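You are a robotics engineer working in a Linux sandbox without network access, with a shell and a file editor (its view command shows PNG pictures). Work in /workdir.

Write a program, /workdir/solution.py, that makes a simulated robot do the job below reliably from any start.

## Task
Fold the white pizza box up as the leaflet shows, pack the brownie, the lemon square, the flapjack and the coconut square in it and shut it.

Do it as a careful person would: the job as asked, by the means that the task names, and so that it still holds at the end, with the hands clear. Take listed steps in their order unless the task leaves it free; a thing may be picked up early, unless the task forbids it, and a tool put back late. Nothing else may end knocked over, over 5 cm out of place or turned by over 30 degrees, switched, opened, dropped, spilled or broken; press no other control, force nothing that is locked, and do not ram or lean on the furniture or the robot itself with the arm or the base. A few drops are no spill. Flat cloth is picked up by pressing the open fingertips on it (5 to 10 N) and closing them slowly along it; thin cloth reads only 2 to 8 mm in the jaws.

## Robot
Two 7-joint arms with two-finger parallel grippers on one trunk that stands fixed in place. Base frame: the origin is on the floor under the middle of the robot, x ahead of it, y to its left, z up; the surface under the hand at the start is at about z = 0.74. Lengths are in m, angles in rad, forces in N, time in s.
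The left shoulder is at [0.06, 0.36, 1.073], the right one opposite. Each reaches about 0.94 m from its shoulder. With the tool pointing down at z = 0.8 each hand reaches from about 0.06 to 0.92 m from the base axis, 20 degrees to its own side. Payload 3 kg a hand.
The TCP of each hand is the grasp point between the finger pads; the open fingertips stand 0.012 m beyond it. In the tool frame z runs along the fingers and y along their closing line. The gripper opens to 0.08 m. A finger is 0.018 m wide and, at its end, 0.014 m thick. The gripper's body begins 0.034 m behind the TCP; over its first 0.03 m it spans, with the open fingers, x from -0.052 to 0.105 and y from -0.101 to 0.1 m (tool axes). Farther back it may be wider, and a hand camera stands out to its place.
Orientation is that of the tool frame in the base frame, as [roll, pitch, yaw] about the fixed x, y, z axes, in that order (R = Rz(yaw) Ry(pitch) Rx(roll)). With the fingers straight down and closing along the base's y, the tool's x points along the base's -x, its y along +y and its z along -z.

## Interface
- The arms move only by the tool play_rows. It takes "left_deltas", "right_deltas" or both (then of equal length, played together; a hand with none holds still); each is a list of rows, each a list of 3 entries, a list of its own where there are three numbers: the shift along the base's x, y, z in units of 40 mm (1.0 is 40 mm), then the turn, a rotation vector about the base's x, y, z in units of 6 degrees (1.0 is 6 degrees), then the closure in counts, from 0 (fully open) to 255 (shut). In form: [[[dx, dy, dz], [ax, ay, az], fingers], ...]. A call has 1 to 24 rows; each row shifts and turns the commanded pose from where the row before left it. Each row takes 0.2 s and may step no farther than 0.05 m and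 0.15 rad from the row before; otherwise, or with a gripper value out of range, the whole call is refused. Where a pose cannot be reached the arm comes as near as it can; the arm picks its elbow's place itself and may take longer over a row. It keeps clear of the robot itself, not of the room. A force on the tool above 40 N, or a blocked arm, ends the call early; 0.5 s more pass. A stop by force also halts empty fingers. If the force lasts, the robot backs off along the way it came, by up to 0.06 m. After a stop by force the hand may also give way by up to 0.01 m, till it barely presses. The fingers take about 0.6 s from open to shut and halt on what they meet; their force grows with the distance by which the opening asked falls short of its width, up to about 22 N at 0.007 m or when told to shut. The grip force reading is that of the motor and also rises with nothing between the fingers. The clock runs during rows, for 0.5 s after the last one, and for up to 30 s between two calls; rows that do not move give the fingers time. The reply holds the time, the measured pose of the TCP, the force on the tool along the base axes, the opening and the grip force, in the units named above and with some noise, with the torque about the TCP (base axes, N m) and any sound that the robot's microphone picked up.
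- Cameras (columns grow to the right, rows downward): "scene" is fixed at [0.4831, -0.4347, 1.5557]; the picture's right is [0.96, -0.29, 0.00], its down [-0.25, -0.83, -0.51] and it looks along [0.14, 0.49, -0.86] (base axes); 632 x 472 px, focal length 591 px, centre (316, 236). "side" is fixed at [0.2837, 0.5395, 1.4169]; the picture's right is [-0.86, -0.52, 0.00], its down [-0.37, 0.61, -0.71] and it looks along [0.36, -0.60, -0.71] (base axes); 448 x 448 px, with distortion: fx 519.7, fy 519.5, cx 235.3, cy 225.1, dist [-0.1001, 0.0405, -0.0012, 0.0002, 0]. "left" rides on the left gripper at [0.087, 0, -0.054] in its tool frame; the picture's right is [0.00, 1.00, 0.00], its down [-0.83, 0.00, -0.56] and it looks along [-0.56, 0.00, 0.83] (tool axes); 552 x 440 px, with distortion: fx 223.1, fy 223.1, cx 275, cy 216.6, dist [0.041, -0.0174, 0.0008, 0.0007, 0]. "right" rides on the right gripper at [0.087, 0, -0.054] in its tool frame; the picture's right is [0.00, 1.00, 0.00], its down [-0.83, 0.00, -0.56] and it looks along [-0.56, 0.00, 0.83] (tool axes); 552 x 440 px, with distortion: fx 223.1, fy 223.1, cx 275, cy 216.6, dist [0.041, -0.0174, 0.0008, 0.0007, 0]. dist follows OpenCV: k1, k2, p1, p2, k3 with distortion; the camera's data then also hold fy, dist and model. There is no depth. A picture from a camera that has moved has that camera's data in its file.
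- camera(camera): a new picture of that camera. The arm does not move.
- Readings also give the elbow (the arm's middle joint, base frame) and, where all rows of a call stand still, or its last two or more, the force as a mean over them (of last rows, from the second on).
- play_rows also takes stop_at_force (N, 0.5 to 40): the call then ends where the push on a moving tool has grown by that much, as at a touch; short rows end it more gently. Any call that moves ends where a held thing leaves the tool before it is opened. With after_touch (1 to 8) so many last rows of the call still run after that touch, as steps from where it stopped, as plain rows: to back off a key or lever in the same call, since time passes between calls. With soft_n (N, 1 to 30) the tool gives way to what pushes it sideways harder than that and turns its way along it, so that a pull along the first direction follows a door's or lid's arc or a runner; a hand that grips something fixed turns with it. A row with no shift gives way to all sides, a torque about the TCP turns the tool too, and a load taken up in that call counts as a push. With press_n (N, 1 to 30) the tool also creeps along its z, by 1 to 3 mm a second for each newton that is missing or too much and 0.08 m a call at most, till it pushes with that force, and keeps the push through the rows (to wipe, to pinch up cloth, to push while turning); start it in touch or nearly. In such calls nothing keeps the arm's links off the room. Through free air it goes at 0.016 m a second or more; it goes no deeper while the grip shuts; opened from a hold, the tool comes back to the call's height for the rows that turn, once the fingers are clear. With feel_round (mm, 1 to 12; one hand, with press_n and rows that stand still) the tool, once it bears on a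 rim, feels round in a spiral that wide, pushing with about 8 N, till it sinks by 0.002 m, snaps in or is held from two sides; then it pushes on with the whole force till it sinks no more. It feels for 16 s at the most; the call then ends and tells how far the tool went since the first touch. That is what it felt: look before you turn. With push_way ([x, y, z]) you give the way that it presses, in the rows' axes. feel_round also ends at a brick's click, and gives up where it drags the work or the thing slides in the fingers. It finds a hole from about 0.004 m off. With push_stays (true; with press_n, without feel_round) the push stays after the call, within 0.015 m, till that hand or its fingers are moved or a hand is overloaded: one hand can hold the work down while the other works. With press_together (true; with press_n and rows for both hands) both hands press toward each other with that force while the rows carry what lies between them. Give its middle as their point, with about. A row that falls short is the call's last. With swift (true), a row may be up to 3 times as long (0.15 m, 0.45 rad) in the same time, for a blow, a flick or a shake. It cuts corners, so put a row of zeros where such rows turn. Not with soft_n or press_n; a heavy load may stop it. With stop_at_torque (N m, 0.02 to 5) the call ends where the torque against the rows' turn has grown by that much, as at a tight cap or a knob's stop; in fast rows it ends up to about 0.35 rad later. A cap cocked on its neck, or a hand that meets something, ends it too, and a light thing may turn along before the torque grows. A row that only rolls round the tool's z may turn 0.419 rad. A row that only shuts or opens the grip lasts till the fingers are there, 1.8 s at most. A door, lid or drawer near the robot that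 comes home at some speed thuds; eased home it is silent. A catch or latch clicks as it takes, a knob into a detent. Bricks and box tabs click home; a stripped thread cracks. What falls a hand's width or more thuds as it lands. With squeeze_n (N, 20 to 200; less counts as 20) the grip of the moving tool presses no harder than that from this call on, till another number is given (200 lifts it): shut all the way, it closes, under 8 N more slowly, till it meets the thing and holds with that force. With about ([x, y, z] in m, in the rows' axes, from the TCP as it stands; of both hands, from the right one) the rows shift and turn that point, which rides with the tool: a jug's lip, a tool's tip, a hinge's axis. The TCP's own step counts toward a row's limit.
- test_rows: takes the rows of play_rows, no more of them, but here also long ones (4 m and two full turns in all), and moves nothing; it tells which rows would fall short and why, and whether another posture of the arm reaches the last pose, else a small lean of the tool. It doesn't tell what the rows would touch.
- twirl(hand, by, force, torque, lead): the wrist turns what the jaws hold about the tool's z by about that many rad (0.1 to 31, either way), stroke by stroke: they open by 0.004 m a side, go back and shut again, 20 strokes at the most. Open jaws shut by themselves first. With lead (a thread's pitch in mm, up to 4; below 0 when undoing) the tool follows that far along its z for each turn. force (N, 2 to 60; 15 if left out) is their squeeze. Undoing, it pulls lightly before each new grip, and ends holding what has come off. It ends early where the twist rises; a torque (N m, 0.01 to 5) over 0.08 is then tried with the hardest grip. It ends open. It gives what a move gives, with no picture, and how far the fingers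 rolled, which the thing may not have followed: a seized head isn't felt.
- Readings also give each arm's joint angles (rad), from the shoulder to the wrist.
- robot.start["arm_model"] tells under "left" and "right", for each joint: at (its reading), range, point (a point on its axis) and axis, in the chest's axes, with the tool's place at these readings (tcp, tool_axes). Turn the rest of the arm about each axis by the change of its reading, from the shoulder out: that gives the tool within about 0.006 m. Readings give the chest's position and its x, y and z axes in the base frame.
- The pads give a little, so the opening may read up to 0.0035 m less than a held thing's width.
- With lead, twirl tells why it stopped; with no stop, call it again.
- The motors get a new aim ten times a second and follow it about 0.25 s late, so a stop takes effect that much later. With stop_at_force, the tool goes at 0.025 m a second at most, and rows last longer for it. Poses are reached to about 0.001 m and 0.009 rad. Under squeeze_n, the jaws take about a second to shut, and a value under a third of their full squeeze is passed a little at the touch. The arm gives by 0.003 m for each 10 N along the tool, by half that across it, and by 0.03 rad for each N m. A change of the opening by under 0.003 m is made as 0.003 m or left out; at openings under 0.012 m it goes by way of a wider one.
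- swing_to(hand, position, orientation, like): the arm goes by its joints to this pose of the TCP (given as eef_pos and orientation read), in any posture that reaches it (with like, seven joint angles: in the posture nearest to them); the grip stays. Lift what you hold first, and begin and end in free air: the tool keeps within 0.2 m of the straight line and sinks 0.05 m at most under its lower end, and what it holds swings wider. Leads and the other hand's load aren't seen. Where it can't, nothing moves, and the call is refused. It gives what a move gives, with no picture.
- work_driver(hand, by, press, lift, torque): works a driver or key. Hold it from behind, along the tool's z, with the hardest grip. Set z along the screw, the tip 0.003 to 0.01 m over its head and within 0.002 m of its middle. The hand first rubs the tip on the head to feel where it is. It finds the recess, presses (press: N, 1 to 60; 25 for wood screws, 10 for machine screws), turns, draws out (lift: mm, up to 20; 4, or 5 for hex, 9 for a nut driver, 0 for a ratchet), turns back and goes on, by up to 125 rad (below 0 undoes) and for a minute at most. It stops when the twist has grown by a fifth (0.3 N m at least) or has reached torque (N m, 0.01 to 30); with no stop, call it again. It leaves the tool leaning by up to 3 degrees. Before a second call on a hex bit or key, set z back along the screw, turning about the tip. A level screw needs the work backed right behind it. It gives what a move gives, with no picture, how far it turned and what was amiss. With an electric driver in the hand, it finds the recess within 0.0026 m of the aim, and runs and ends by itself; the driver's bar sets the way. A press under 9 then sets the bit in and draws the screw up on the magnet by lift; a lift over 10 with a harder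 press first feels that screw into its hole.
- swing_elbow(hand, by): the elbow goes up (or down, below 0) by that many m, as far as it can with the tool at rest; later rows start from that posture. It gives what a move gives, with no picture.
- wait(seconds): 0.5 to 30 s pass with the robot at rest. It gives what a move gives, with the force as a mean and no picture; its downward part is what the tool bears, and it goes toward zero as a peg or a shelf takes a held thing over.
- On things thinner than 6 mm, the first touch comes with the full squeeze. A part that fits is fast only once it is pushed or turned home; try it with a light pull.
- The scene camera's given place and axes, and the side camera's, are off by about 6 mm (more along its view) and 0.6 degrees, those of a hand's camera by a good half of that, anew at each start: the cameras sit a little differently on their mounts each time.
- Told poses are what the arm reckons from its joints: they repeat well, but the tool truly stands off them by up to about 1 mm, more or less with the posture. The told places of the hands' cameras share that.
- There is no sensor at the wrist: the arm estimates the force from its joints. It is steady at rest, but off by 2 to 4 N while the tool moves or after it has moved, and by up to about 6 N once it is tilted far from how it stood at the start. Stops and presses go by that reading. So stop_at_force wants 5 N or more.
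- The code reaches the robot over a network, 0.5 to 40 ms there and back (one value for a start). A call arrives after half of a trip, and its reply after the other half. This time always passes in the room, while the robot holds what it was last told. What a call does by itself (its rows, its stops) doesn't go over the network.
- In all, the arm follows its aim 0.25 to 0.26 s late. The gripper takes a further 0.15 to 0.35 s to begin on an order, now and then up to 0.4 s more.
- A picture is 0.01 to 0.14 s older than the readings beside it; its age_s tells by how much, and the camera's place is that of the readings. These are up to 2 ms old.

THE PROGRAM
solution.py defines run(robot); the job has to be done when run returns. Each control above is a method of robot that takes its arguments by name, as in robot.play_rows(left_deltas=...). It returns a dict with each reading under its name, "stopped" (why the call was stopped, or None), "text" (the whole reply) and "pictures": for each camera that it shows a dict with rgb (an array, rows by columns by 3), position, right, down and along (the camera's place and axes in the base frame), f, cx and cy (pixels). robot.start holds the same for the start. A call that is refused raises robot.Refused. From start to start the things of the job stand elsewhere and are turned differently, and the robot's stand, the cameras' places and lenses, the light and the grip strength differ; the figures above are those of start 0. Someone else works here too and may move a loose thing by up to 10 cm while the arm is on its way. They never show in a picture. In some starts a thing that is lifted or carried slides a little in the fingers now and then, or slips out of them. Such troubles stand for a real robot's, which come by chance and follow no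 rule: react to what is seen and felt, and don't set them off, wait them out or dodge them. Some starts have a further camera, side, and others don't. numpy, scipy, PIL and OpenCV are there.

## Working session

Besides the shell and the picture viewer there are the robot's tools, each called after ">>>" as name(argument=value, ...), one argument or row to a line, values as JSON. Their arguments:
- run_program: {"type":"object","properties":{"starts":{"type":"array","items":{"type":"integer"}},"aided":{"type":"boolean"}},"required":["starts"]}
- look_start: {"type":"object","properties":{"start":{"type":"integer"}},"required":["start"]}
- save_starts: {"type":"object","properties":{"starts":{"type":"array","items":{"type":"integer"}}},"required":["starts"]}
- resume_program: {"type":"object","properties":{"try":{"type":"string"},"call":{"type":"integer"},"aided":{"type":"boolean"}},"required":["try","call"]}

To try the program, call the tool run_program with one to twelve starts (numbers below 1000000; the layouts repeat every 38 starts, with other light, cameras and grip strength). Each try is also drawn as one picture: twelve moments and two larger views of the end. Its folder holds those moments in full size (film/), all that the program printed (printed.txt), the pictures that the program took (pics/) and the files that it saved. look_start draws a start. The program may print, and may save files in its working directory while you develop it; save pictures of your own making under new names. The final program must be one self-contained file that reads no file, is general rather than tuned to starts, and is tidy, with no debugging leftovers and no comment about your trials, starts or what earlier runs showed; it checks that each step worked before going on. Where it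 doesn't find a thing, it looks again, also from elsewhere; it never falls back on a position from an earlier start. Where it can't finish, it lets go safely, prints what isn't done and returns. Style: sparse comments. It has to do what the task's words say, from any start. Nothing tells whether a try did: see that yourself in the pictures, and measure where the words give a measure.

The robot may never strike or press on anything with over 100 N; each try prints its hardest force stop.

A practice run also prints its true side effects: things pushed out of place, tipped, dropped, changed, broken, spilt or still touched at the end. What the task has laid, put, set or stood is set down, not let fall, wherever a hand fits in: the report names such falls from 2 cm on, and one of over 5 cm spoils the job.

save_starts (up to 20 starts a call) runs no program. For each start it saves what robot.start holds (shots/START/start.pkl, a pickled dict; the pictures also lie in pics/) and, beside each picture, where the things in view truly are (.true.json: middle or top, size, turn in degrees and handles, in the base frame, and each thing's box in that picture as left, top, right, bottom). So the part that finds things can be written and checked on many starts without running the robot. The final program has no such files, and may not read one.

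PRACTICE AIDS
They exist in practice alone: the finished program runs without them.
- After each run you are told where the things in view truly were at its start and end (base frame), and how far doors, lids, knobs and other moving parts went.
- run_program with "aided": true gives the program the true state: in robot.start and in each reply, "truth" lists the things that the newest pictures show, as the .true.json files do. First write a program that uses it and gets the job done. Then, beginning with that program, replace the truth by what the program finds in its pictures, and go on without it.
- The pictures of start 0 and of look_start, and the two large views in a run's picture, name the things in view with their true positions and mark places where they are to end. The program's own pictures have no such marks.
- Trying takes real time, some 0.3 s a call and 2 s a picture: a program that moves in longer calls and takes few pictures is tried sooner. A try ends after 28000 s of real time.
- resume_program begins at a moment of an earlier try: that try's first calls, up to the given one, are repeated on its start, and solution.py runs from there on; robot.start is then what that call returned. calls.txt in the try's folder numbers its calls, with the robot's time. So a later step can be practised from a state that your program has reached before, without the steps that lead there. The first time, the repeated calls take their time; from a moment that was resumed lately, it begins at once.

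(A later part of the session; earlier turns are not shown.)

View /workdir/pics/v.png

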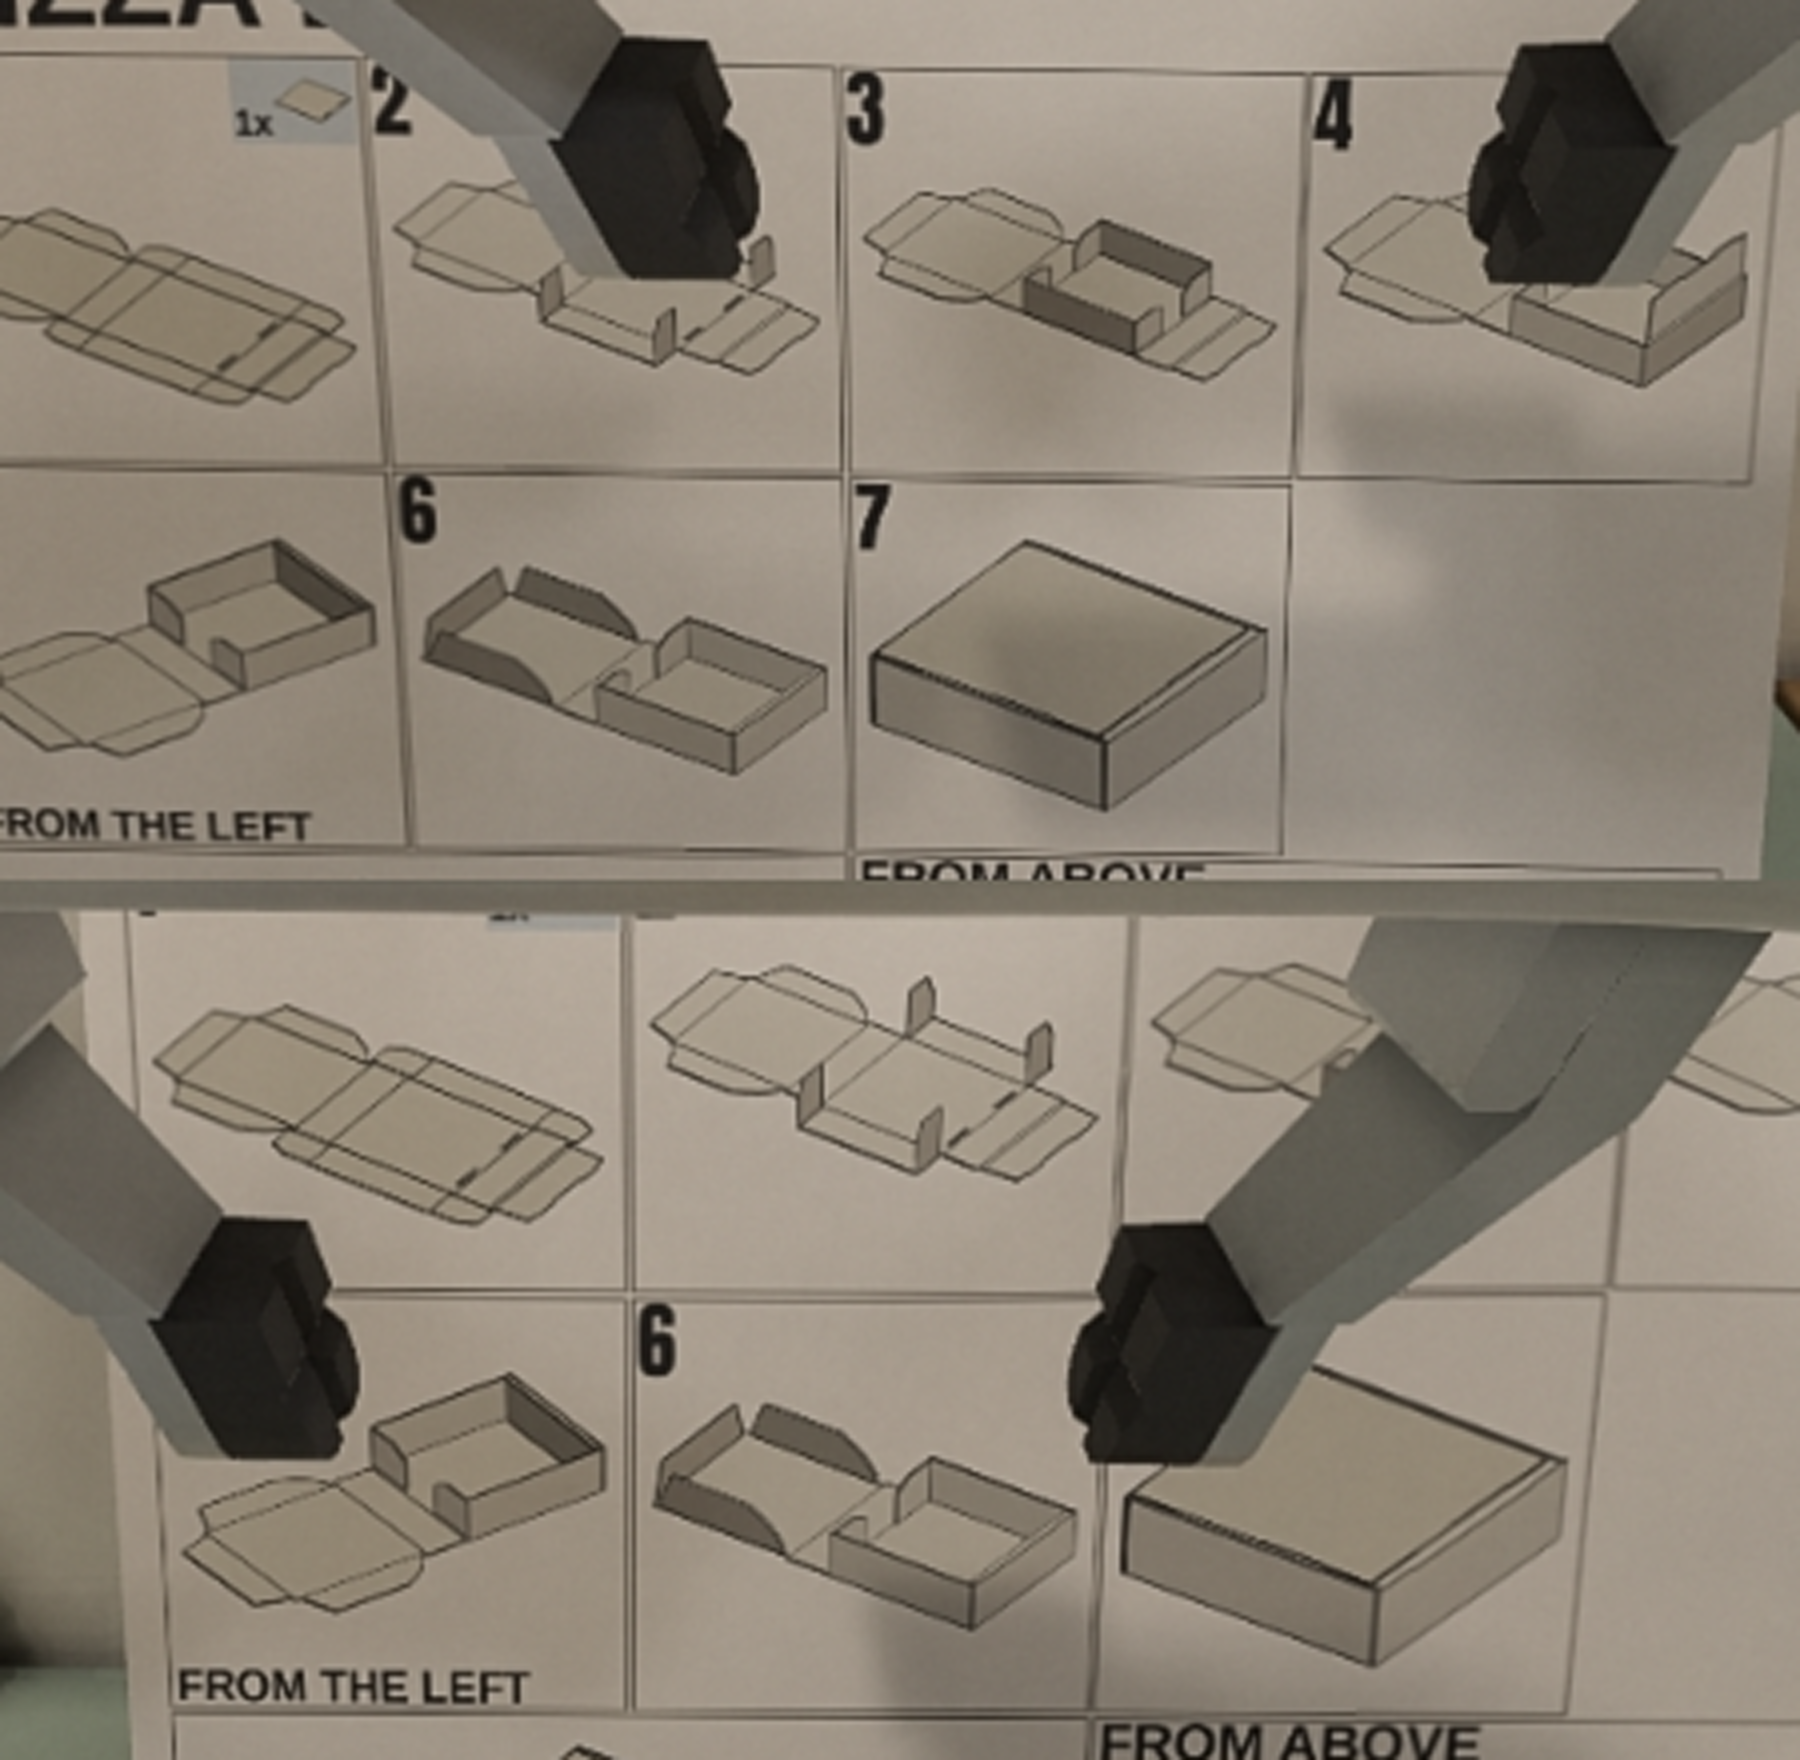

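```bash
cd /workdir; cat > dev/ortho.py <<'EOF'
import pickle, numpy as np, cv2
def project(pic, P):
    P=np.asarray(P,float); d=P-pic['position']
    z=d@pic['along']; x=d@pic['right']/z; y=d@pic['down']/z
    if 'dist' in pic:
        k1,k2,p1,p2,k3=pic['dist']; r2=x*x+y*y; k=1+k1*r2+k2*r2**2+k3*r2**3
        x,y=x*k+2*p1*x*y+p2*(r2+2*x*x), y*k+p1*(r2+2*y*y)+2*p2*x*y
    return np.stack([pic['f']*x+pic['cx'],pic.get('fy',pic['f'])*y+pic['cy']],-1)
def ortho(pic,c,yaw,z,us,vs):
    a=np.radians(yaw); U,V=np.meshgrid(us,vs,indexing='ij')
    P=np.stack([c[0]+np.cos(a)*U-np.sin(a)*V,c[1]+np.sin(a)*U+np.cos(a)*V,np.full_like(U,z)],-1)
    m=project(pic,P).astype(np.float32)
    return cv2.remap(pic['rgb'],m[...,0],m[...,1],cv2.INTER_CUBIC)
if __name__=='__main__':
    pics=pickle.load(open('runs/003_start0/pics.pkl','rb'))
    s=0.00025
    us=np.arange(-0.14,0.14,s)
    out=[]
    for pic,vs in ((pics[8],np.arange(-0.2,0.16,s)),(pics[7],np.arange(0.0,0.36,s))):
        im=ortho(pic,[0.602,0.075],169,0.743,us,vs)
        im=cv2.convertScaleAbs(im,alpha=1.8,beta=-80)[:,:,::-1].copy()
        for u in np.arange(-0.14,0.14,0.02):
            i=int(round((u-us[0])/s)); cv2.putText(im,'%d'%round(u*1000),(0,i),0,0.5,(0,0,255),1)
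            for v in np.arange(-0.2,0.36,0.02):
                j=int(round((v-vs[0])/s)); cv2.circle(im,(j,i),1,(0,0,255),-1)
                if abs(u+0.14)<1e-6: cv2.putText(im,'%d'%round(v*1000),(j,15),0,0.5,(0,0,255),1)
        out.append(im)
    cv2.imwrite('pics/o1.png',out[0]); cv2.imwrite('pics/o2.png',out[1])
EOF
python3 dev/ortho.py
```

```text
(no output)
```

View /workdir/pics/o1.png

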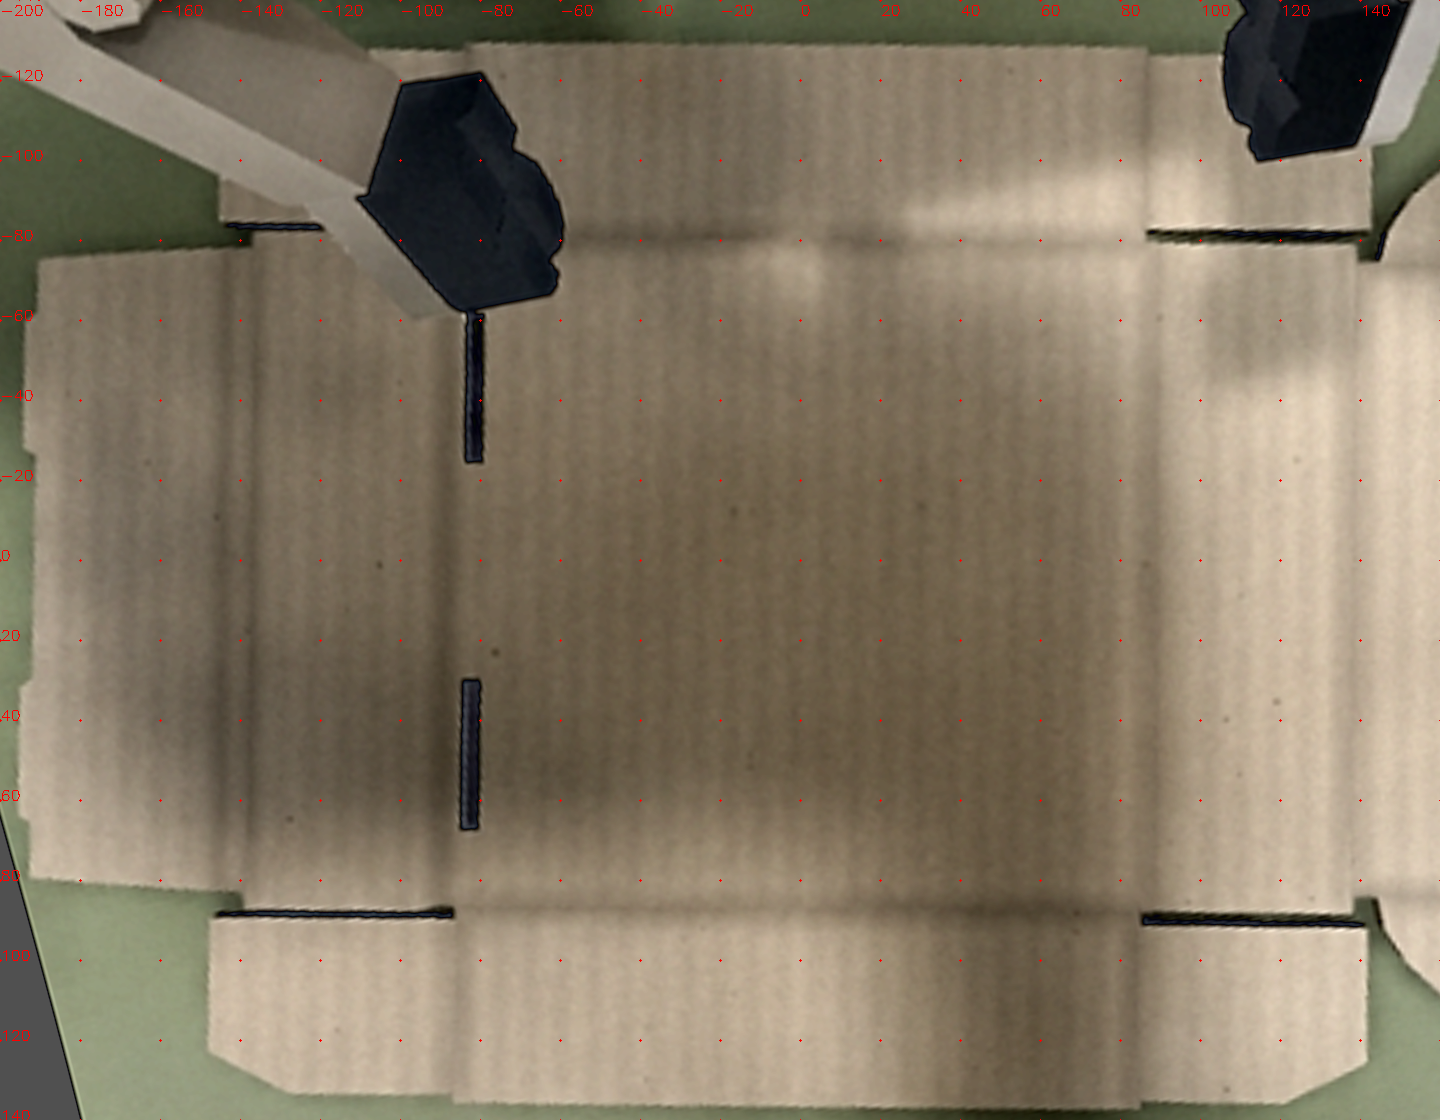

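View /workdir/pics/o2.png

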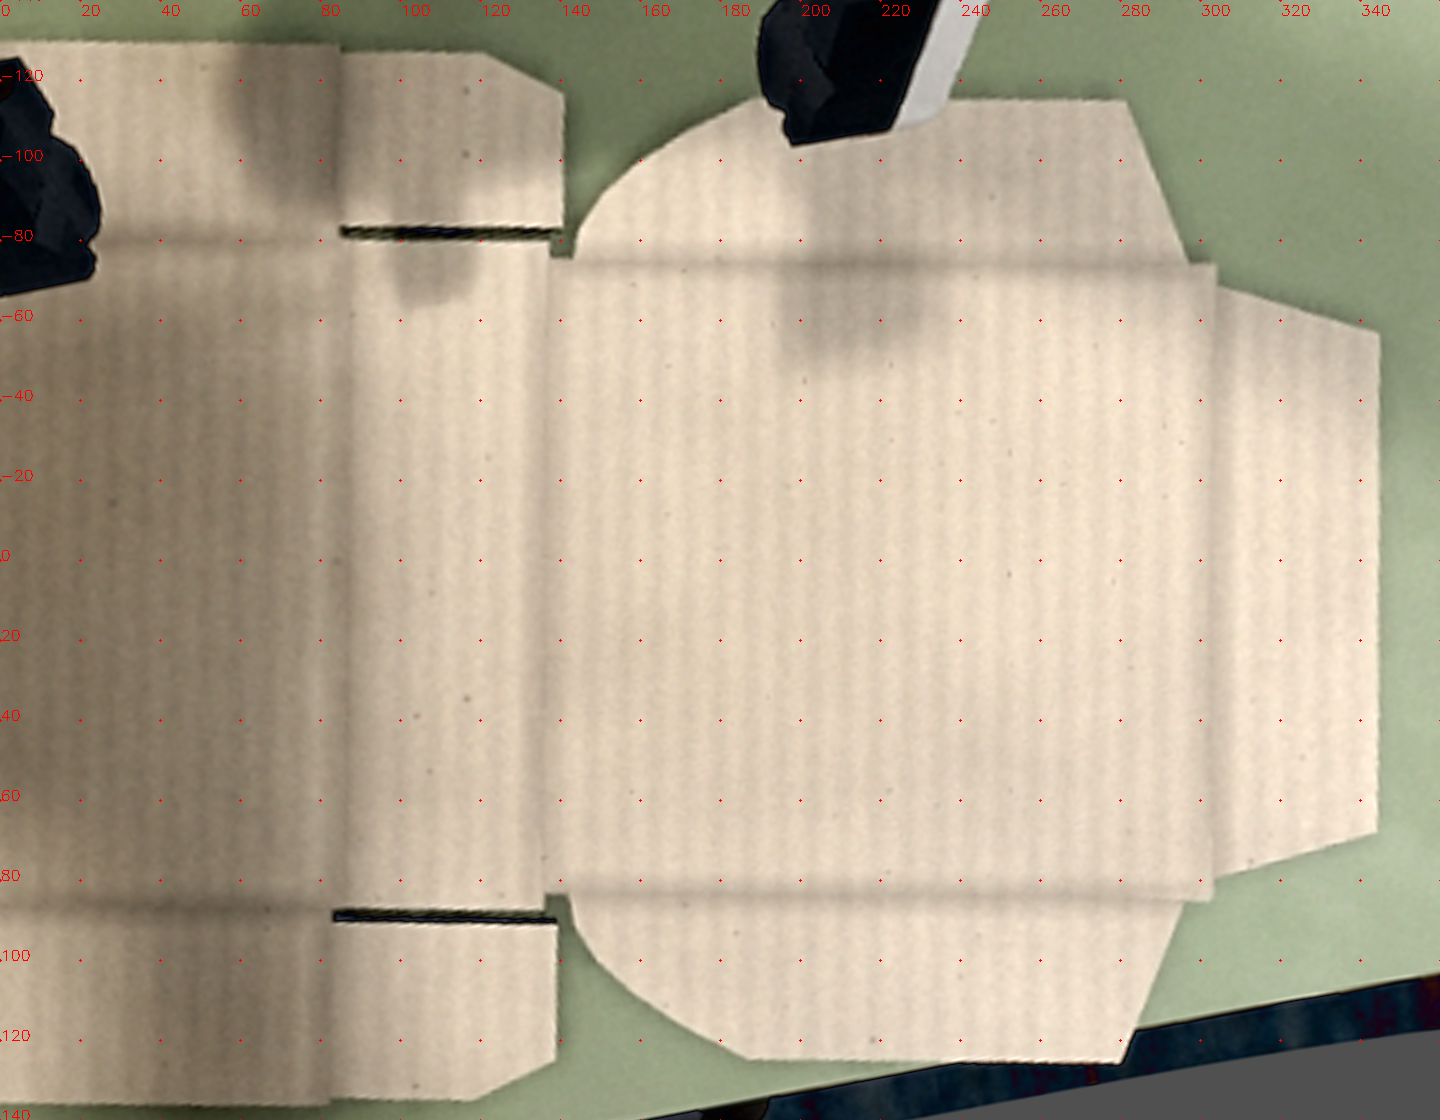

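```bash
cd /workdir && cat > dev/base1.py <<'EOF'
import numpy as np
import cv2, pickle
from scipy.spatial.transform import Rotation as Rot
np.set_printoptions(precision=4, suppress=True, linewidth=200)
DOWN = np.diag([-1.0, 1.0, -1.0])
def rz(d): return Rot.from_euler('z', d, degrees=True).as_matrix()
def ry(d): return Rot.from_euler('y', d, degrees=True).as_matrix()
def rx(d): return Rot.from_euler('x', d, degrees=True).as_matrix()
A = lambda *a: np.array(a, float)

class Bot:
    def __init__(s, robot):
        s.r = robot; s.last = robot.start; s.n = 0
        s.grip = {h: int(np.clip(round(255*(1-robot.start[h+'_opening']/0.08)),0,255)) for h in ('left','right')} if 'left_opening' in robot.start else None
    def pose(s, h):
        return np.array(s.last[h+'_eef_pos']), Rot.from_euler('xyz', s.last[h+'_orientation']).as_matrix()
    def rows(s, h, pts, step=0.04, g=None, turn=0.13):
        p0, R0 = s.pose(h); rows = []
        if g is not None: s.grip[h] = g
        for p, R in pts:
            if R is None: R = R0
            p = np.array(p, float)
            d = p-p0; w = Rot.from_matrix(R@R0.T).as_rotvec()
            n = int(max(1, np.ceil(np.linalg.norm(d)/step), np.ceil(np.linalg.norm(w)/turn)))
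            rows += [[list(d/n/0.04), list(np.degrees(w)/n/6), s.grip[h]]]*n
            p0, R0 = p, R
        return rows
    def play(s, h, rows, tag='', **kw):
        for i in range(0, len(rows), 24):
            s.last = s.r.play_rows(**{h+'_deltas': rows[i:i+24]}, **kw); s.n += 1
            if s.last['stopped']: break
        L = s.last
        print(s.n, tag, h, L[h+'_eef_pos'], 'F', L['left_force'], L['right_force'], 'op', L[h+'_opening'], L['stopped'] or '', [l for l in L['text'].split('\n') if l.split(':')[0] not in L and 'joints allow' not in l] or '')
        return s.last
    def path(s, h, pts, g=None, step=0.04, tag='', **kw):
        return s.play(h, s.rows(h, pts, step, g), tag, **kw)
    def move(s, h, p, R=None, g=None, step=0.04, tag='', **kw):
        return s.path(h, [(p, R)], g, step, tag or str(np.round(p,4)), **kw)
    def rel(s, h, d, n=1, tag='', **kw):
        return s.play(h, [[list(np.array(d)/n/0.04), [0,0,0], s.grip[h]]]*n, tag or 'rel'+str(d), **kw)
    def snap(s, cam, show=True):
        r = s.r.camera(camera=cam); s.n += 1
        if 'truth' in r and show:
            print('   ', cam, {t['name'].replace('white pizza box','').strip() or 'box': t.get('now', (t.get('centre'), t.get('yaw'), t.get('tilt'))) for t in r['truth'] if 'pizza' in t['name'] and 'inside' not in t['name']})
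        return r
EOF
cat dev/base1.py > solution.py; cat >> solution.py <<'EOF'
def run(robot):
    b = Bot(robot)
    C = A(0.607, 0.027, 0.74); B = rz(-1)
    W = lambda x,y,z: C + B@A(x,y,z)
    RR = B@rz(90)@DOWN; RL = B@rz(-90)@DOWN
    b.move('left', A(0.55,0.33,1.0), RL, g=255)
    b.move('right', W(0,-0.06,0.10), RR)
    b.move('right', W(0,-0.06,0.025), RR)
    b.rel('right', [0,0,-0.02], 10, stop_at_force=6)
    b.rel('right', [0,0,0], 3)
    b.rel('right', [0,0,0], 3)
    b.rel('right', [0,0,-0.002], 2)
    b.rel('right', [0,0,0], 3)
    b.rel('right', [0,0,0], 3)
    b.rel('right', [0,0,0], 8, press_n=15, push_stays=True)
    print(b.last['text'])
    b.move('left', W(-0.10,0.16,0.15), RL)
    r = robot.test_rows(left_deltas=b.rows('left', [(W(-0.10,0.16,0.02),RL),(W(-0.10,0.0,0.02),RL)], step=0.01)[:24]); print(r)
    b.move('left', W(-0.10,0.16,0.02), RL)
    b.rel('left', [0,0,-0.02], 10, stop_at_force=6)
    b.rel('left', [0,0,0], 3)
    b.snap('left'); b.snap('right'); b.snap('scene'); b.snap('side')
    b.rel('left', [0,0,0.03], 3)
    r = robot.test_rows(left_deltas=b.rows('left', [(W(-0.10,0.0,0.04),RL)], step=0.01)[:24]); print(r['text'])
    r = robot.test_rows(left_deltas=b.rows('left', [(W(0,0.16,0.04),RL)],step=0.1)+[[[0,-0.25,0],[0,0,0],255]]*20); print(r['text'])
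EOF
```

```text
(no output)
```

>>> run_program(
  starts=[29],
  aided=true,
)

```text
start 29: the program ran to its end; ended at 25 s after 22 calls; force stops 0; side effects: bake box is still touched; picture: runs/004_start29/film.png
truly, at the start (base frame, m): white pizza box middle [0.607, 0.027, 0.741], turned 179.0 degrees; brownie middle [0.798, 0.124, 0.759], turned -93.0 degrees; white pizza box inside top [0.607, 0.026, 0.743], turned 179.0 degrees; lemon square middle [0.795, 0.042, 0.759], turned -90.0 degrees; flapjack middle [0.793, -0.04, 0.759], turned -95.0 degrees; coconut square middle [0.79, -0.121, 0.759], turned -91.0 degrees; white pizza box lid middle [0.602, -0.189, 0.741], turned to 0.0 degrees (shut 90.0, open 0.0); blue lolly stick middle [0.563, 0.377, 0.797], turned -90.0 degrees; white pizza box lid flap middle [0.6, -0.29, 0.741], turned to 0.0 degrees (shut 90.0, open 0.0); purple lolly stick middle [0.638, 0.377, 0.797], turned -90.0 degrees; white pizza box left lid wing middle [0.698, -0.194, 0.741], turned to 0.0 degrees (shut 90.0, open 0.0); white pizza box right lid wing middle [0.506, -0.19, 0.741], turned to 0.0 degrees (shut 90.0, open 0.0); green lolly stick middle [0.713, 0.377, 0.797], turned -90.0 degrees; white pizza box back wall middle [0.604, -0.083, 0.741], turned to -0.0 degrees (shut 90.0, open 0.0); orange lolly stick middle [0.563, 0.453, 0.797], turned -90.0 degrees; yellow lolly stick middle [0.638, 0.453, 0.797], turned -90.0 degrees
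truly, at the end (base frame, m): white pizza box middle [0.607, 0.028, 0.741], turned 179.0 degrees; brownie middle [0.798, 0.124, 0.759], turned -93.0 degrees; white pizza box inside top [0.607, 0.026, 0.743], turned 179.0 degrees; lemon square middle [0.795, 0.042, 0.759], turned -90.0 degrees; flapjack middle [0.793, -0.04, 0.759], turned -95.0 degrees; coconut square middle [0.79, -0.121, 0.759], turned -91.0 degrees; white pizza box back wall middle [0.605, -0.083, 0.741], turned to 0.1 degrees (shut 90.0, open 0.0); white pizza box right front ear middle [0.504, 0.142, 0.742], turned to -0.0 degrees (shut 90.0, open 0.0); white pizza box inner wall middle [0.611, 0.193, 0.742], turned to -0.0 degrees (shut 90.0, open 0.0); white pizza box wall top middle [0.61, 0.166, 0.742], turned to -0.0 degrees (shut 90.0, open 0.0); white pizza box right back ear middle [0.5, -0.08, 0.741], turned to 0.1 degrees (shut 90.0, open 0.0); white pizza box left back ear middle [0.711, -0.084, 0.742], turned to 0.1 degrees (shut 90.0, open 0.0); white pizza box front wall middle [0.61, 0.139, 0.742], turned to -0.0 degrees (shut 90.0, open 0.0); white pizza box right side middle [0.502, 0.03, 0.741], turned to 0.0 degrees (shut 90.0, open 0.0); white pizza box left side middle [0.713, 0.026, 0.741], turned to 0.0 degrees (shut 90.0, open 0.0); white pizza box lid middle [0.603, -0.188, 0.742], turned to -0.1 degrees (shut 90.0, open 0.0)
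truly, parts that move: white pizza box lid turns from 90 (shut) to 0 (open) degrees: 0 at the start, -0.1 to 0 on the way, -0.1 at the end; white pizza box lid flap turns from 90 (shut) to 0 (open) degrees: 0 at the start, 0 to 0 on the way, 0 at the end; white pizza box left lid wing turns from 90 (shut) to 0 (open) degrees: 0 at the start, 0 to 0 on the way, 0 at the end; white pizza box right lid wing turns from 90 (shut) to 0 (open) degrees: 0 at the start, 0 to 0 on the way, 0 at the end; white pizza box back wall turns from 90 (shut) to 0 (open) degrees: -0 at the start, -0 to 0.1 on the way, 0.1 at the end; white pizza box left back ear turns from 90 (shut) to 0 (open) degrees: 0 at the start, 0 to 0.1 on the way, 0.1 at the end; white pizza box right back ear turns from 90 (shut) to 0 (open) degrees: 0 at the start, 0 to 0.1 on the way, 0.1 at the end; white pizza box left side turns from 90 (shut) to 0 (open) degrees: 0 at the start, 0 to 0 on the way, 0 at the end
is': [1.0, -0.02, 0.0], 'pivot': [0.609, 0.114, 0.741], 'now': -0.0, 'shut_open': [90.0, 0.0]}, {'name': 'white pizza box inner wall', 'centre': [0.611, 0.193, 0.742], 'handles': [[0.611, 0.208, 0.742]], 'moves': 'turns', 'axis': [1.0, -0.02, 0.0], 'pivot': [0.61, 0.169, 0.742], 'now': -0.0, 'shut_open': [90.0, 0.0]}, {'name': 'white pizza box wall top', 'centre': [0.61, 0.166, 0.742], 'moves': 'turns', 'axis': [1.0, -0.02, 0.0], 'pivot': [0.61, 0.162, 0.742], 'now': -0.0, 'shut_open': [90.0, 0.0]}], 'pictures': {}}
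12 [0.5098 0.1887 0.76  ] left [0.5098, 0.1897, 0.7594] F [-0.2, 0.3, -0.9] [-3.2, -1.1, 13.9] op 0.0  
13 rel[0, 0, -0.02] left [0.5098, 0.1902, 0.7522] F [-0.2, -0.6, 0.4] [-3.4, -1.5, 14.7] op 0.0 stopped in row 6 (left hand): the force on the tool changed by as much as was asked; the commanded pose now lies on the row's line, as far along as the tool got 
14 rel[0, 0, 0] left [0.5102, 0.1893, 0.7523] F [0.7, -1.2, -0.1] [-3.4, -1.3, 14.7] op 0.0  
    left {'box': ([0.607, 0.028, 0.741], 179.0, 0), 'right front ear': -0.0, 'back wall': 0.1, 'inner wall': -0.0, 'wall top': -0.0, 'front wall': -0.0, 'right back ear': 0.1, 'left back ear': 0.1, 'right side': 0.0, 'left side': 0.0, 'lid': -0.1}
    right {'box': ([0.607, 0.028, 0.741], 179.0, 0), 'right front ear': -0.0, 'back wall': 0.1, 'inner wall': -0.0, 'wall top': -0.0, 'front wall': -0.0, 'right back ear': 0.1, 'left back ear': 0.1, 'right side': 0.0, 'left side': 0.0, 'lid': -0.1}
    scene {'box': ([0.607, 0.028, 0.741], 179.0, 0), 'right front ear': -0.0, 'back wall': 0.1, 'inner wall': -0.0, 'wall top': -0.0, 'front wall': -0.0, 'right back ear': 0.1, 'left back ear': 0.1, 'right side': 0.0, 'left side': 0.0, 'lid': -0.1}
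    side {'box': ([0.607, 0.028, 0.741], 179.0, 0), 'right front ear': -0.0, 'back wall': 0.1, 'inner wall': -0.0, 'wall top': -0.0, 'front wall': -0.0, 'right back ear': 0.1, 'left back ear': 0.1, 'right side': 0.0, 'left side': 0.0, 'lid': -0.1}
19 rel[0, 0, 0.03] left [0.5101, 0.1887, 0.7818] F [-0.4, -1.1, 0.0] [-3.4, -1.3, 14.6] op 0.0  
left hand would fall short: row 13, 14, 15, 16 (row 13: the arm would meet the other arm; short by 0.004 m and 0.0 rad; no clear posture reaches the last pose from here; it does with the tool turned by [-0.262, 0.0, 0.0] rad about the base axes)
left hand would fall short: row 14, 15, 16, 17, 18, 19, 20, 21 (row 14: the arm would meet the other arm; short by 0.01 m and 0.0 rad; no clear posture reaches the last pose from here)
```

```bash
cd /workdir; cut -c1-420 runs/004_start29/printed.txt | head -40; cat > dev/last.py <<'EOF'
import sys, glob, cv2, numpy as np, os
def lastrun(k=1): return sorted(glob.glob('/workdir/runs/*'), key=lambda p:int(os.path.basename(p).split('_')[0]))[-k]
if __name__=='__main__':
    a=sys.argv[1:]
    run=lastrun() if a[0]=='-' else glob.glob('/workdir/runs/%03d_*'%int(a[0]))[0]
    fs=[f for f in sorted(glob.glob(run+'/pics/*.png')) if not os.path.basename(f).startswith('000')]
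    cols=int(a[1]); sel=a[2] if len(a)>2 else ':'
    if len(a)>3 and a[3]!='-': fs=[f for f in fs if any(c in os.path.basename(f) for c in a[3].split(','))]
    fs=eval('fs[%s]'%sel) if ':' in sel else [fs[int(i)] for i in sel.split(',')]
    w=int(a[4]) if len(a)>4 else 552; h=w*440//552
    ims=[]
    for f in fs:
        im=cv2.imread(f)
        if 'left' in os.path.basename(f) or 'right' in os.path.basename(f): im=cv2.rotate(im,cv2.ROTATE_180)
        s=min(w/im.shape[1],h/im.shape[0]); im=cv2.resize(im,None,fx=s,fy=s,interpolation=cv2.INTER_AREA if s<1 else cv2.INTER_CUBIC)
        o=np.zeros((h,w,3),np.uint8); o[:im.shape[0],:im.shape[1]]=im[:h,:w]
        cv2.putText(o,os.path.basename(f)[:-4],(4,16),0,0.55,(0,0,255),2); ims.append(o)
    while len(ims)%cols: ims.append(ims[0]*0)
    cv2.imwrite('/workdir/pics/v.png',np.vstack([np.hstack(ims[j:j+cols]) for j in range(0,len(ims),cols)]))
EOF
python3 dev/last.py - 2 : - 700
```

```text
1 [0.55 0.33 1.  ] left [0.5498, 0.3301, 0.9999] F [-0.5, 0.3, -0.5] [0.3, -0.1, 0.0] op 0.0  
2 [ 0.606 -0.033  0.84 ] right [0.6062, -0.0326, 0.8404] F [0.2, -0.6, -0.6] [-0.3, -0.5, 0.2] op 0.08  
3 [ 0.606 -0.033  0.765] right [0.6059, -0.0332, 0.7643] F [0.1, -1.7, -1.8] [0.1, 0.8, 0.6] op 0.08  
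4 rel[0, 0, -0.02] right [0.6059, -0.0336, 0.7558] F [-0.7, -1.5, -1.5] [-0.9, 0.4, 1.2] op 0.08 stopped in row 7 (right hand): the force on the tool changed by as much as was asked; the commanded pose now lies on the row's line, as far along as the tool got 
5 rel[0, 0, 0] right [0.606, -0.0335, 0.7558] F [-0.6, -1.4, -1.3] [-0.9, 0.4, 0.9] op 0.08  
6 rel[0, 0, 0] right [0.606, -0.0335, 0.7558] F [-0.7, -1.5, -1.4] [-0.9, 0.5, 0.9] op 0.08  
7 rel[0, 0, -0.002] right [0.6061, -0.0335, 0.7557] F [-0.5, -1.3, -1.3] [-2.1, -0.4, 4.7] op 0.0798  
8 rel[0, 0, 0] right [0.6062, -0.0334, 0.7557] F [-0.7, -1.5, -1.4] [-2.0, -0.2, 4.7] op 0.0798  
9 rel[0, 0, 0] right [0.6062, -0.0334, 0.7557] F [-0.7, -1.6, -1.5] [-2.0, -0.2, 4.9] op 0.0798  
10 rel[0, 0, 0] right [0.6068, -0.0334, 0.7558] F [-0.7, -1.5, -1.4] [-3.8, -1.6, 14.8] op 0.0798  
t: 16.8
left_eef_pos: [0.5491, 0.3299, 1.0005]
left_orientation: [-3.136, 0.0, 1.551]
left_force: [-0.7, -1.5, -1.4]
left_mean force: [-0.63, -1.47, -1.43]
left_torque: [0.24, -0.08, 0.17]
left_opening: 0.0
left_grasp_force: 15.4
left_joint angles: [0.124, -0.079, -0.063, 2.354, -0.005, 0.869, -1.524]
left_elbow: [0.1181, 0.3579, 1.394]
right_eef_pos: [0.6068, -0.0334, 0.7558]
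right_orientation: [-3.14, 0.004, -1.583]
right_force: [-3.8, -1.6, 14.8]
right_mean force: [-3.84, -1.6, 14.07]
right_still pressing with: 15
right_torque: [-0.22, 0.15, -0.03]
right_opening: 0.0798
right_grasp_force: 0.1
right_joint angles: [0.278, 0.784, 0.264, 1.822, -0.339, 0.578, -0.806]
right_elbow: [0.3231, -0.2629, 1.2411]
right joints allow a turn about the tool's z of: [3.665, -3.142]
chest position: [-0.0004, 0.0001, 1.073]
chest axes: [[1.0, 0.0, 0.0003], [0.0, 1.0, 0.0], [-0.0003, 0.0, 1.0]]
11 [0.5098 0.1887 0.89  ] left [0.5097, 0.1889, 0.8903] F [-2.4, 1.2, 0.7] [-3.6, -1.3, 14.7] op 0.0  
{'stopped': None, 'text': 'every row is in reach', 'every row is in reach': '', 'truth': [{'name': 'white pizza box', 'centre': [0.607, 0.028, 0.741], 'size': [0.163, 0.173, 0.003], 'yaw': 179.0, 'tilt': 0, 'foot_top_z': [0.74, 0.743]}, {'name': 'brownie', 'centre': [0.798, 0.124, 0.759], 'size': [0.048, 0.048, 0.022], 'yaw': -93.0, 'tilt': 0, 'foot_top_z': [0.748, 0.77]}, {'name': 'white pizza box inside', 'top': [0
12 [0.5098 0.1887 0.76  ] left [0.5098, 0.1897, 0.7594] F [-0.2, 0.3, -0.9] [-3.2, -1.1, 13.9] op 0.0  
13 rel[0, 0, -0.02] left [0.5098, 0.1902, 0.7522] F [-0.2, -0.6, 0.4] [-3.4, -1.5, 14.7] op 0.0 stopped in row 6 (left hand): the force on the tool changed by as much as was asked; the commanded pose now lies on the row's line, as far along as the tool got 
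14 rel[0, 0, 0] left [0.5102, 0.1893, 0.7523] F [0.7, -1.2, -0.1] [-3.4, -1.3, 14.7] op 0.0  
    left {'box': ([0.607, 0.028, 0.741], 179.0, 0), 'right front ear': -0.0, 'back wall': 0.1, 'inner wall': -0.0, 'wall top': -0.0, 'front wall': -0.0, 'right back ear': 0.1, 'left back ear': 0.1, 'right side': 0.0, 'left side': 0.0, 'lid': -0.1}
    right {'box': ([0.607, 0.028, 0.741], 179.0, 0), 'right front ear': -0.0, 'back wall': 0.1, 'inner wall': -0.0, 'wall top': -0.0, 'front wall': -0.0, 'right back ear': 0.1, 'left back ear': 0.1, 'right side': 0.0, 'left side': 0.0, 'lid': -0.1}
```

View /workdir/pics/v.png

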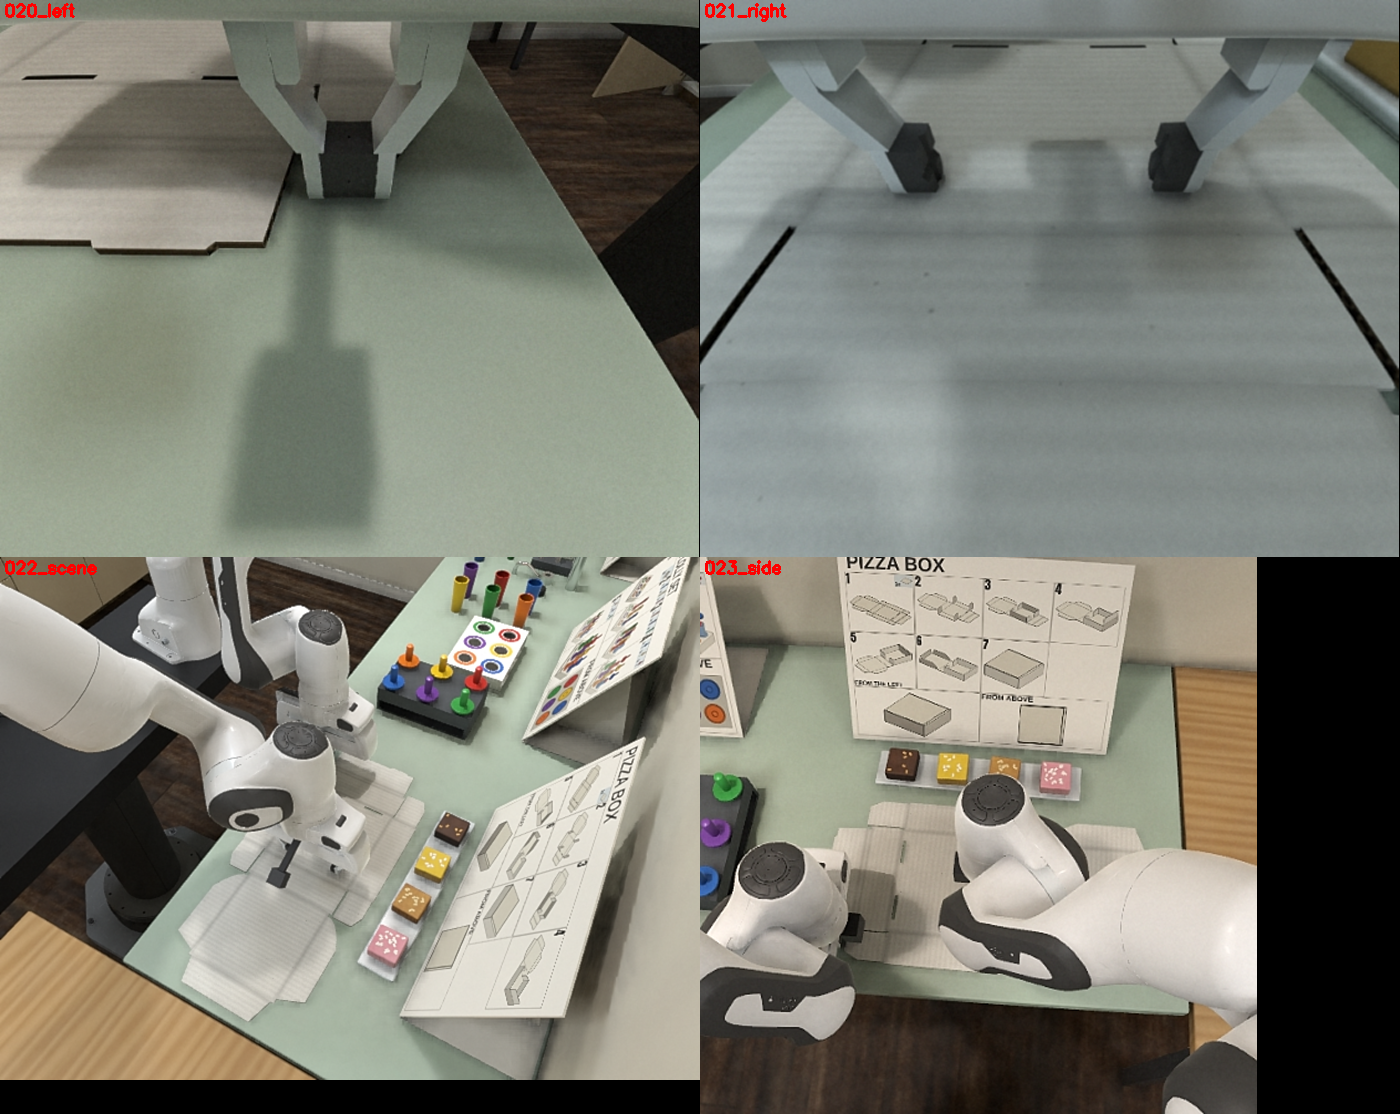

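```bash
cd /workdir && python3 - <<'EOF'
import re
s=open('dev/base1.py').read()
s=s.replace("""        print(s.n, tag, h, L[h+'_eef_pos'], 'F', L['left_force'], L['right_force'], 'op', L[h+'_opening'], L['stopped'] or '', [l for l in L['text'].split('\\n') if l.split(':')[0] not in L and 'joints allow' not in l] or '')""",
"""        print(s.n, tag, h[0], L[h+'_eef_pos'], 'F', L['left_force'], L['right_force'], 'op', L[h+'_opening'], (L['stopped'] or '')[:70], [l for l in L['text'].split('\\n') if l.split(':')[0] not in L and 'joints allow' not in l] or '', {k:v for k,v in L.items() if 'sound' in k or 'heard' in k} or '')""")
s=s.replace("""    def snap(s, cam, show=True):""","""    def snap(s, cam, show=True, only=None):""")
s=s.replace("if 'pizza' in t['name'] and 'inside' not in t['name']}","if 'pizza' in t['name'] and 'inside' not in t['name'] and abs(t.get('now',1))>0.5}")
open('dev/base1.py','w').write(s)
EOF
cat dev/base1.py > solution.py; cat >> solution.py <<'EOF'
def run(robot):
    b = Bot(robot)
    b.grip['left']=255
    C = A(0.607, 0.028, 0.74); B = rz(-1)
    W = lambda x,y,z: C + B@A(x,y,z)
    b.rel('left', [0,0,0.0005], 1)
    b.rel('left', [0,-0.008,0], 4)
    for i in range(5):
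        b.rel('left', [0,-0.001,0], 1)
        if b.last['left_force'][1]>4: break
    L=0.0595
    pt=lambda a: A(0, L*np.cos(np.radians(a)), L*np.sin(np.radians(a)))
    angs=[0,5,10,20,30,45,60]
    for a0,a1 in zip(angs,angs[1:]):
        b.play('left', [[list((pt(y)-pt(x))/0.04),[0,0,0],255] for x,y in zip(np.linspace(a0,a1,4),np.linspace(a0,a1,4)[1:])], str(a1))
        b.snap('left')
    b.rel('left', [0,0.04,0], 4)
    b.snap('left')
    robot.wait(seconds=10)
    b.snap('left')
EOF
```

```text
(no output)
```

>>> resume_program(
  try="004_start29",
  call=15,
  aided=true,
)

```text
start 29: the program ran to its end; ended at 46 s after 20 calls; force stops 0; side effects: bake box is still touched; picture: runs/005_start29/film.png
truly, at the start (base frame, m): white pizza box middle [0.607, 0.027, 0.741], turned 179.0 degrees; brownie middle [0.798, 0.124, 0.759], turned -93.0 degrees; white pizza box inside top [0.607, 0.026, 0.743], turned 179.0 degrees; lemon square middle [0.795, 0.042, 0.759], turned -90.0 degrees; flapjack middle [0.793, -0.04, 0.759], turned -95.0 degrees; coconut square middle [0.79, -0.121, 0.759], turned -91.0 degrees; white pizza box lid middle [0.602, -0.189, 0.741], turned to 0.0 degrees (shut 90.0, open 0.0); blue lolly stick middle [0.563, 0.377, 0.797], turned -90.0 degrees; white pizza box lid flap middle [0.6, -0.29, 0.741], turned to 0.0 degrees (shut 90.0, open 0.0); purple lolly stick middle [0.638, 0.377, 0.797], turned -90.0 degrees; white pizza box left lid wing middle [0.698, -0.194, 0.741], turned to 0.0 degrees (shut 90.0, open 0.0); white pizza box right lid wing middle [0.506, -0.19, 0.741], turned to 0.0 degrees (shut 90.0, open 0.0); green lolly stick middle [0.713, 0.377, 0.797], turned -90.0 degrees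; white pizza box back wall middle [0.604, -0.083, 0.741], turned to -0.0 degrees (shut 90.0, open 0.0); orange lolly stick middle [0.563, 0.453, 0.797], turned -90.0 degrees; yellow lolly stick middle [0.638, 0.453, 0.797], turned -90.0 degrees
truly, at the end (base frame, m): white pizza box middle [0.608, 0.028, 0.741], turned 179.0 degrees; brownie middle [0.798, 0.124, 0.759], turned -93.0 degrees; white pizza box inside top [0.608, 0.026, 0.743], turned 179.0 degrees; lemon square middle [0.795, 0.042, 0.759], turned -90.0 degrees; flapjack middle [0.793, -0.04, 0.759], turned -95.0 degrees; coconut square middle [0.79, -0.121, 0.759], turned -91.0 degrees; white pizza box back wall middle [0.606, -0.083, 0.741], turned to 0.1 degrees (shut 90.0, open 0.0); white pizza box right front ear middle [0.504, 0.142, 0.742], turned to 0.9 degrees (shut 90.0, open 0.0); white pizza box right back ear middle [0.5, -0.081, 0.742], turned to 0.1 degrees (shut 90.0, open 0.0); white pizza box left back ear middle [0.711, -0.084, 0.742], turned to 0.1 degrees (shut 90.0, open 0.0); white pizza box inner wall middle [0.61, 0.193, 0.742], turned to -0.0 degrees (shut 90.0, open 0.0); white pizza box wall top middle [0.61, 0.166, 0.742], turned to -0.0 degrees (shut 90.0, open 0.0); white pizza box right side middle [0.502, 0.029, 0.741], turned to 0.1 degrees (shut 90.0, open 0.0); white pizza box left side middle [0.713, 0.026, 0.742], turned to 0.0 degrees (shut 90.0, open 0.0); white pizza box front wall middle [0.609, 0.138, 0.742], turned to -0.0 degrees (shut 90.0, open 0.0); white pizza box lid middle [0.604, -0.189, 0.742], turned to -0.0 degrees (shut 90.0, open 0.0)
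truly, parts that move: white pizza box lid turns from 90 (shut) to 0 (open) degrees: 0 at the start, -0.1 to 0 on the way, -0 at the end; white pizza box lid flap turns from 90 (shut) to 0 (open) degrees: 0 at the start, 0 to 0 on the way, 0 at the end; white pizza box left lid wing turns from 90 (shut) to 0 (open) degrees: 0 at the start, 0 to 0 on the way, 0 at the end; white pizza box right lid wing turns from 90 (shut) to 0 (open) degrees: 0 at the start, 0 to 0 on the way, 0 at the end; white pizza box back wall turns from 90 (shut) to 0 (open) degrees: -0 at the start, -0 to 0.1 on the way, 0.1 at the end; white pizza box left back ear turns from 90 (shut) to 0 (open) degrees: 0 at the start, 0 to 0.1 on the way, 0.1 at the end; white pizza box right back ear turns from 90 (shut) to 0 (open) degrees: 0 at the start, 0 to 0.1 on the way, 0.1 at the end; white pizza box left side turns from 90 (shut) to 0 (open) degrees: 0 at the start, 0 to 0 on the way, 0 at the end
1 rel[0, 0, 0.0005] l [0.5103, 0.1895, 0.7522] F [0.8, -1.2, -0.1] [-3.3, -1.2, 14.6] op 0.0   
2 rel[0, -0.008, 0] l [0.51, 0.1819, 0.7525] F [-0.9, 0.9, 1.3] [-3.3, -1.2, 14.6] op 0.0   
3 rel[0, -0.001, 0] l [0.51, 0.1818, 0.7524] F [-1.3, 2.2, 0.9] [-3.4, -1.3, 14.6] op 0.0   
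4 rel[0, -0.001, 0] l [0.5097, 0.1815, 0.7524] F [-1.4, 4.7, 1.6] [-3.2, -1.7, 14.7] op 0.0   
5 5 l [0.5097, 0.1811, 0.7569] F [-1.3, 4.2, 0.9] [-3.1, -2.0, 14.4] op 0.0   
    left {'box': ([0.607, 0.027, 0.741], 179.0, 0), 'right front ear': 3.2}
7 10 l [0.5098, 0.1789, 0.7623] F [0.0, 0.0, -1.1] [-3.2, -2.0, 15.0] op 0.0   
    left {'box': ([0.607, 0.027, 0.741], 179.0, 0), 'right front ear': 0.9}
9 20 l [0.5103, 0.1761, 0.773] F [-1.1, 0.3, -0.7] [-2.7, -1.8, 14.4] op 0.0   
    left {'box': ([0.607, 0.027, 0.741], 179.0, 0), 'right front ear': 0.9}
11 30 l [0.5098, 0.172, 0.782] F [-0.3, -1.6, -1.5] [-3.1, -1.9, 14.7] op 0.0   
    left {'box': ([0.607, 0.028, 0.741], 179.0, 0), 'right front ear': 0.9}
13 45 l [0.5097, 0.1624, 0.7944] F [1.2, -0.6, -0.5] [-2.8, -1.6, 14.4] op 0.0   
    left {'box': ([0.607, 0.028, 0.741], 179.0, 0), 'right front ear': 0.9}
15 60 l [0.5101, 0.1493, 0.8041] F [-0.3, 0.0, 0.4] [-2.9, -1.6, 14.7] op 0.0   
    left {'box': ([0.607, 0.028, 0.741], 179.0, 0), 'right front ear': 0.9}
17 rel[0, 0.04, 0] l [0.5101, 0.1894, 0.8041] F [-1.0, -0.8, -0.1] [-2.9, -2.2, 14.6] op 0.0   
    left {'box': ([0.607, 0.028, 0.741], 179.0, 0), 'right front ear': 0.9}
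    left {'box': ([0.608, 0.028, 0.741], 179.0, 0), 'right front ear': 0.9}
```

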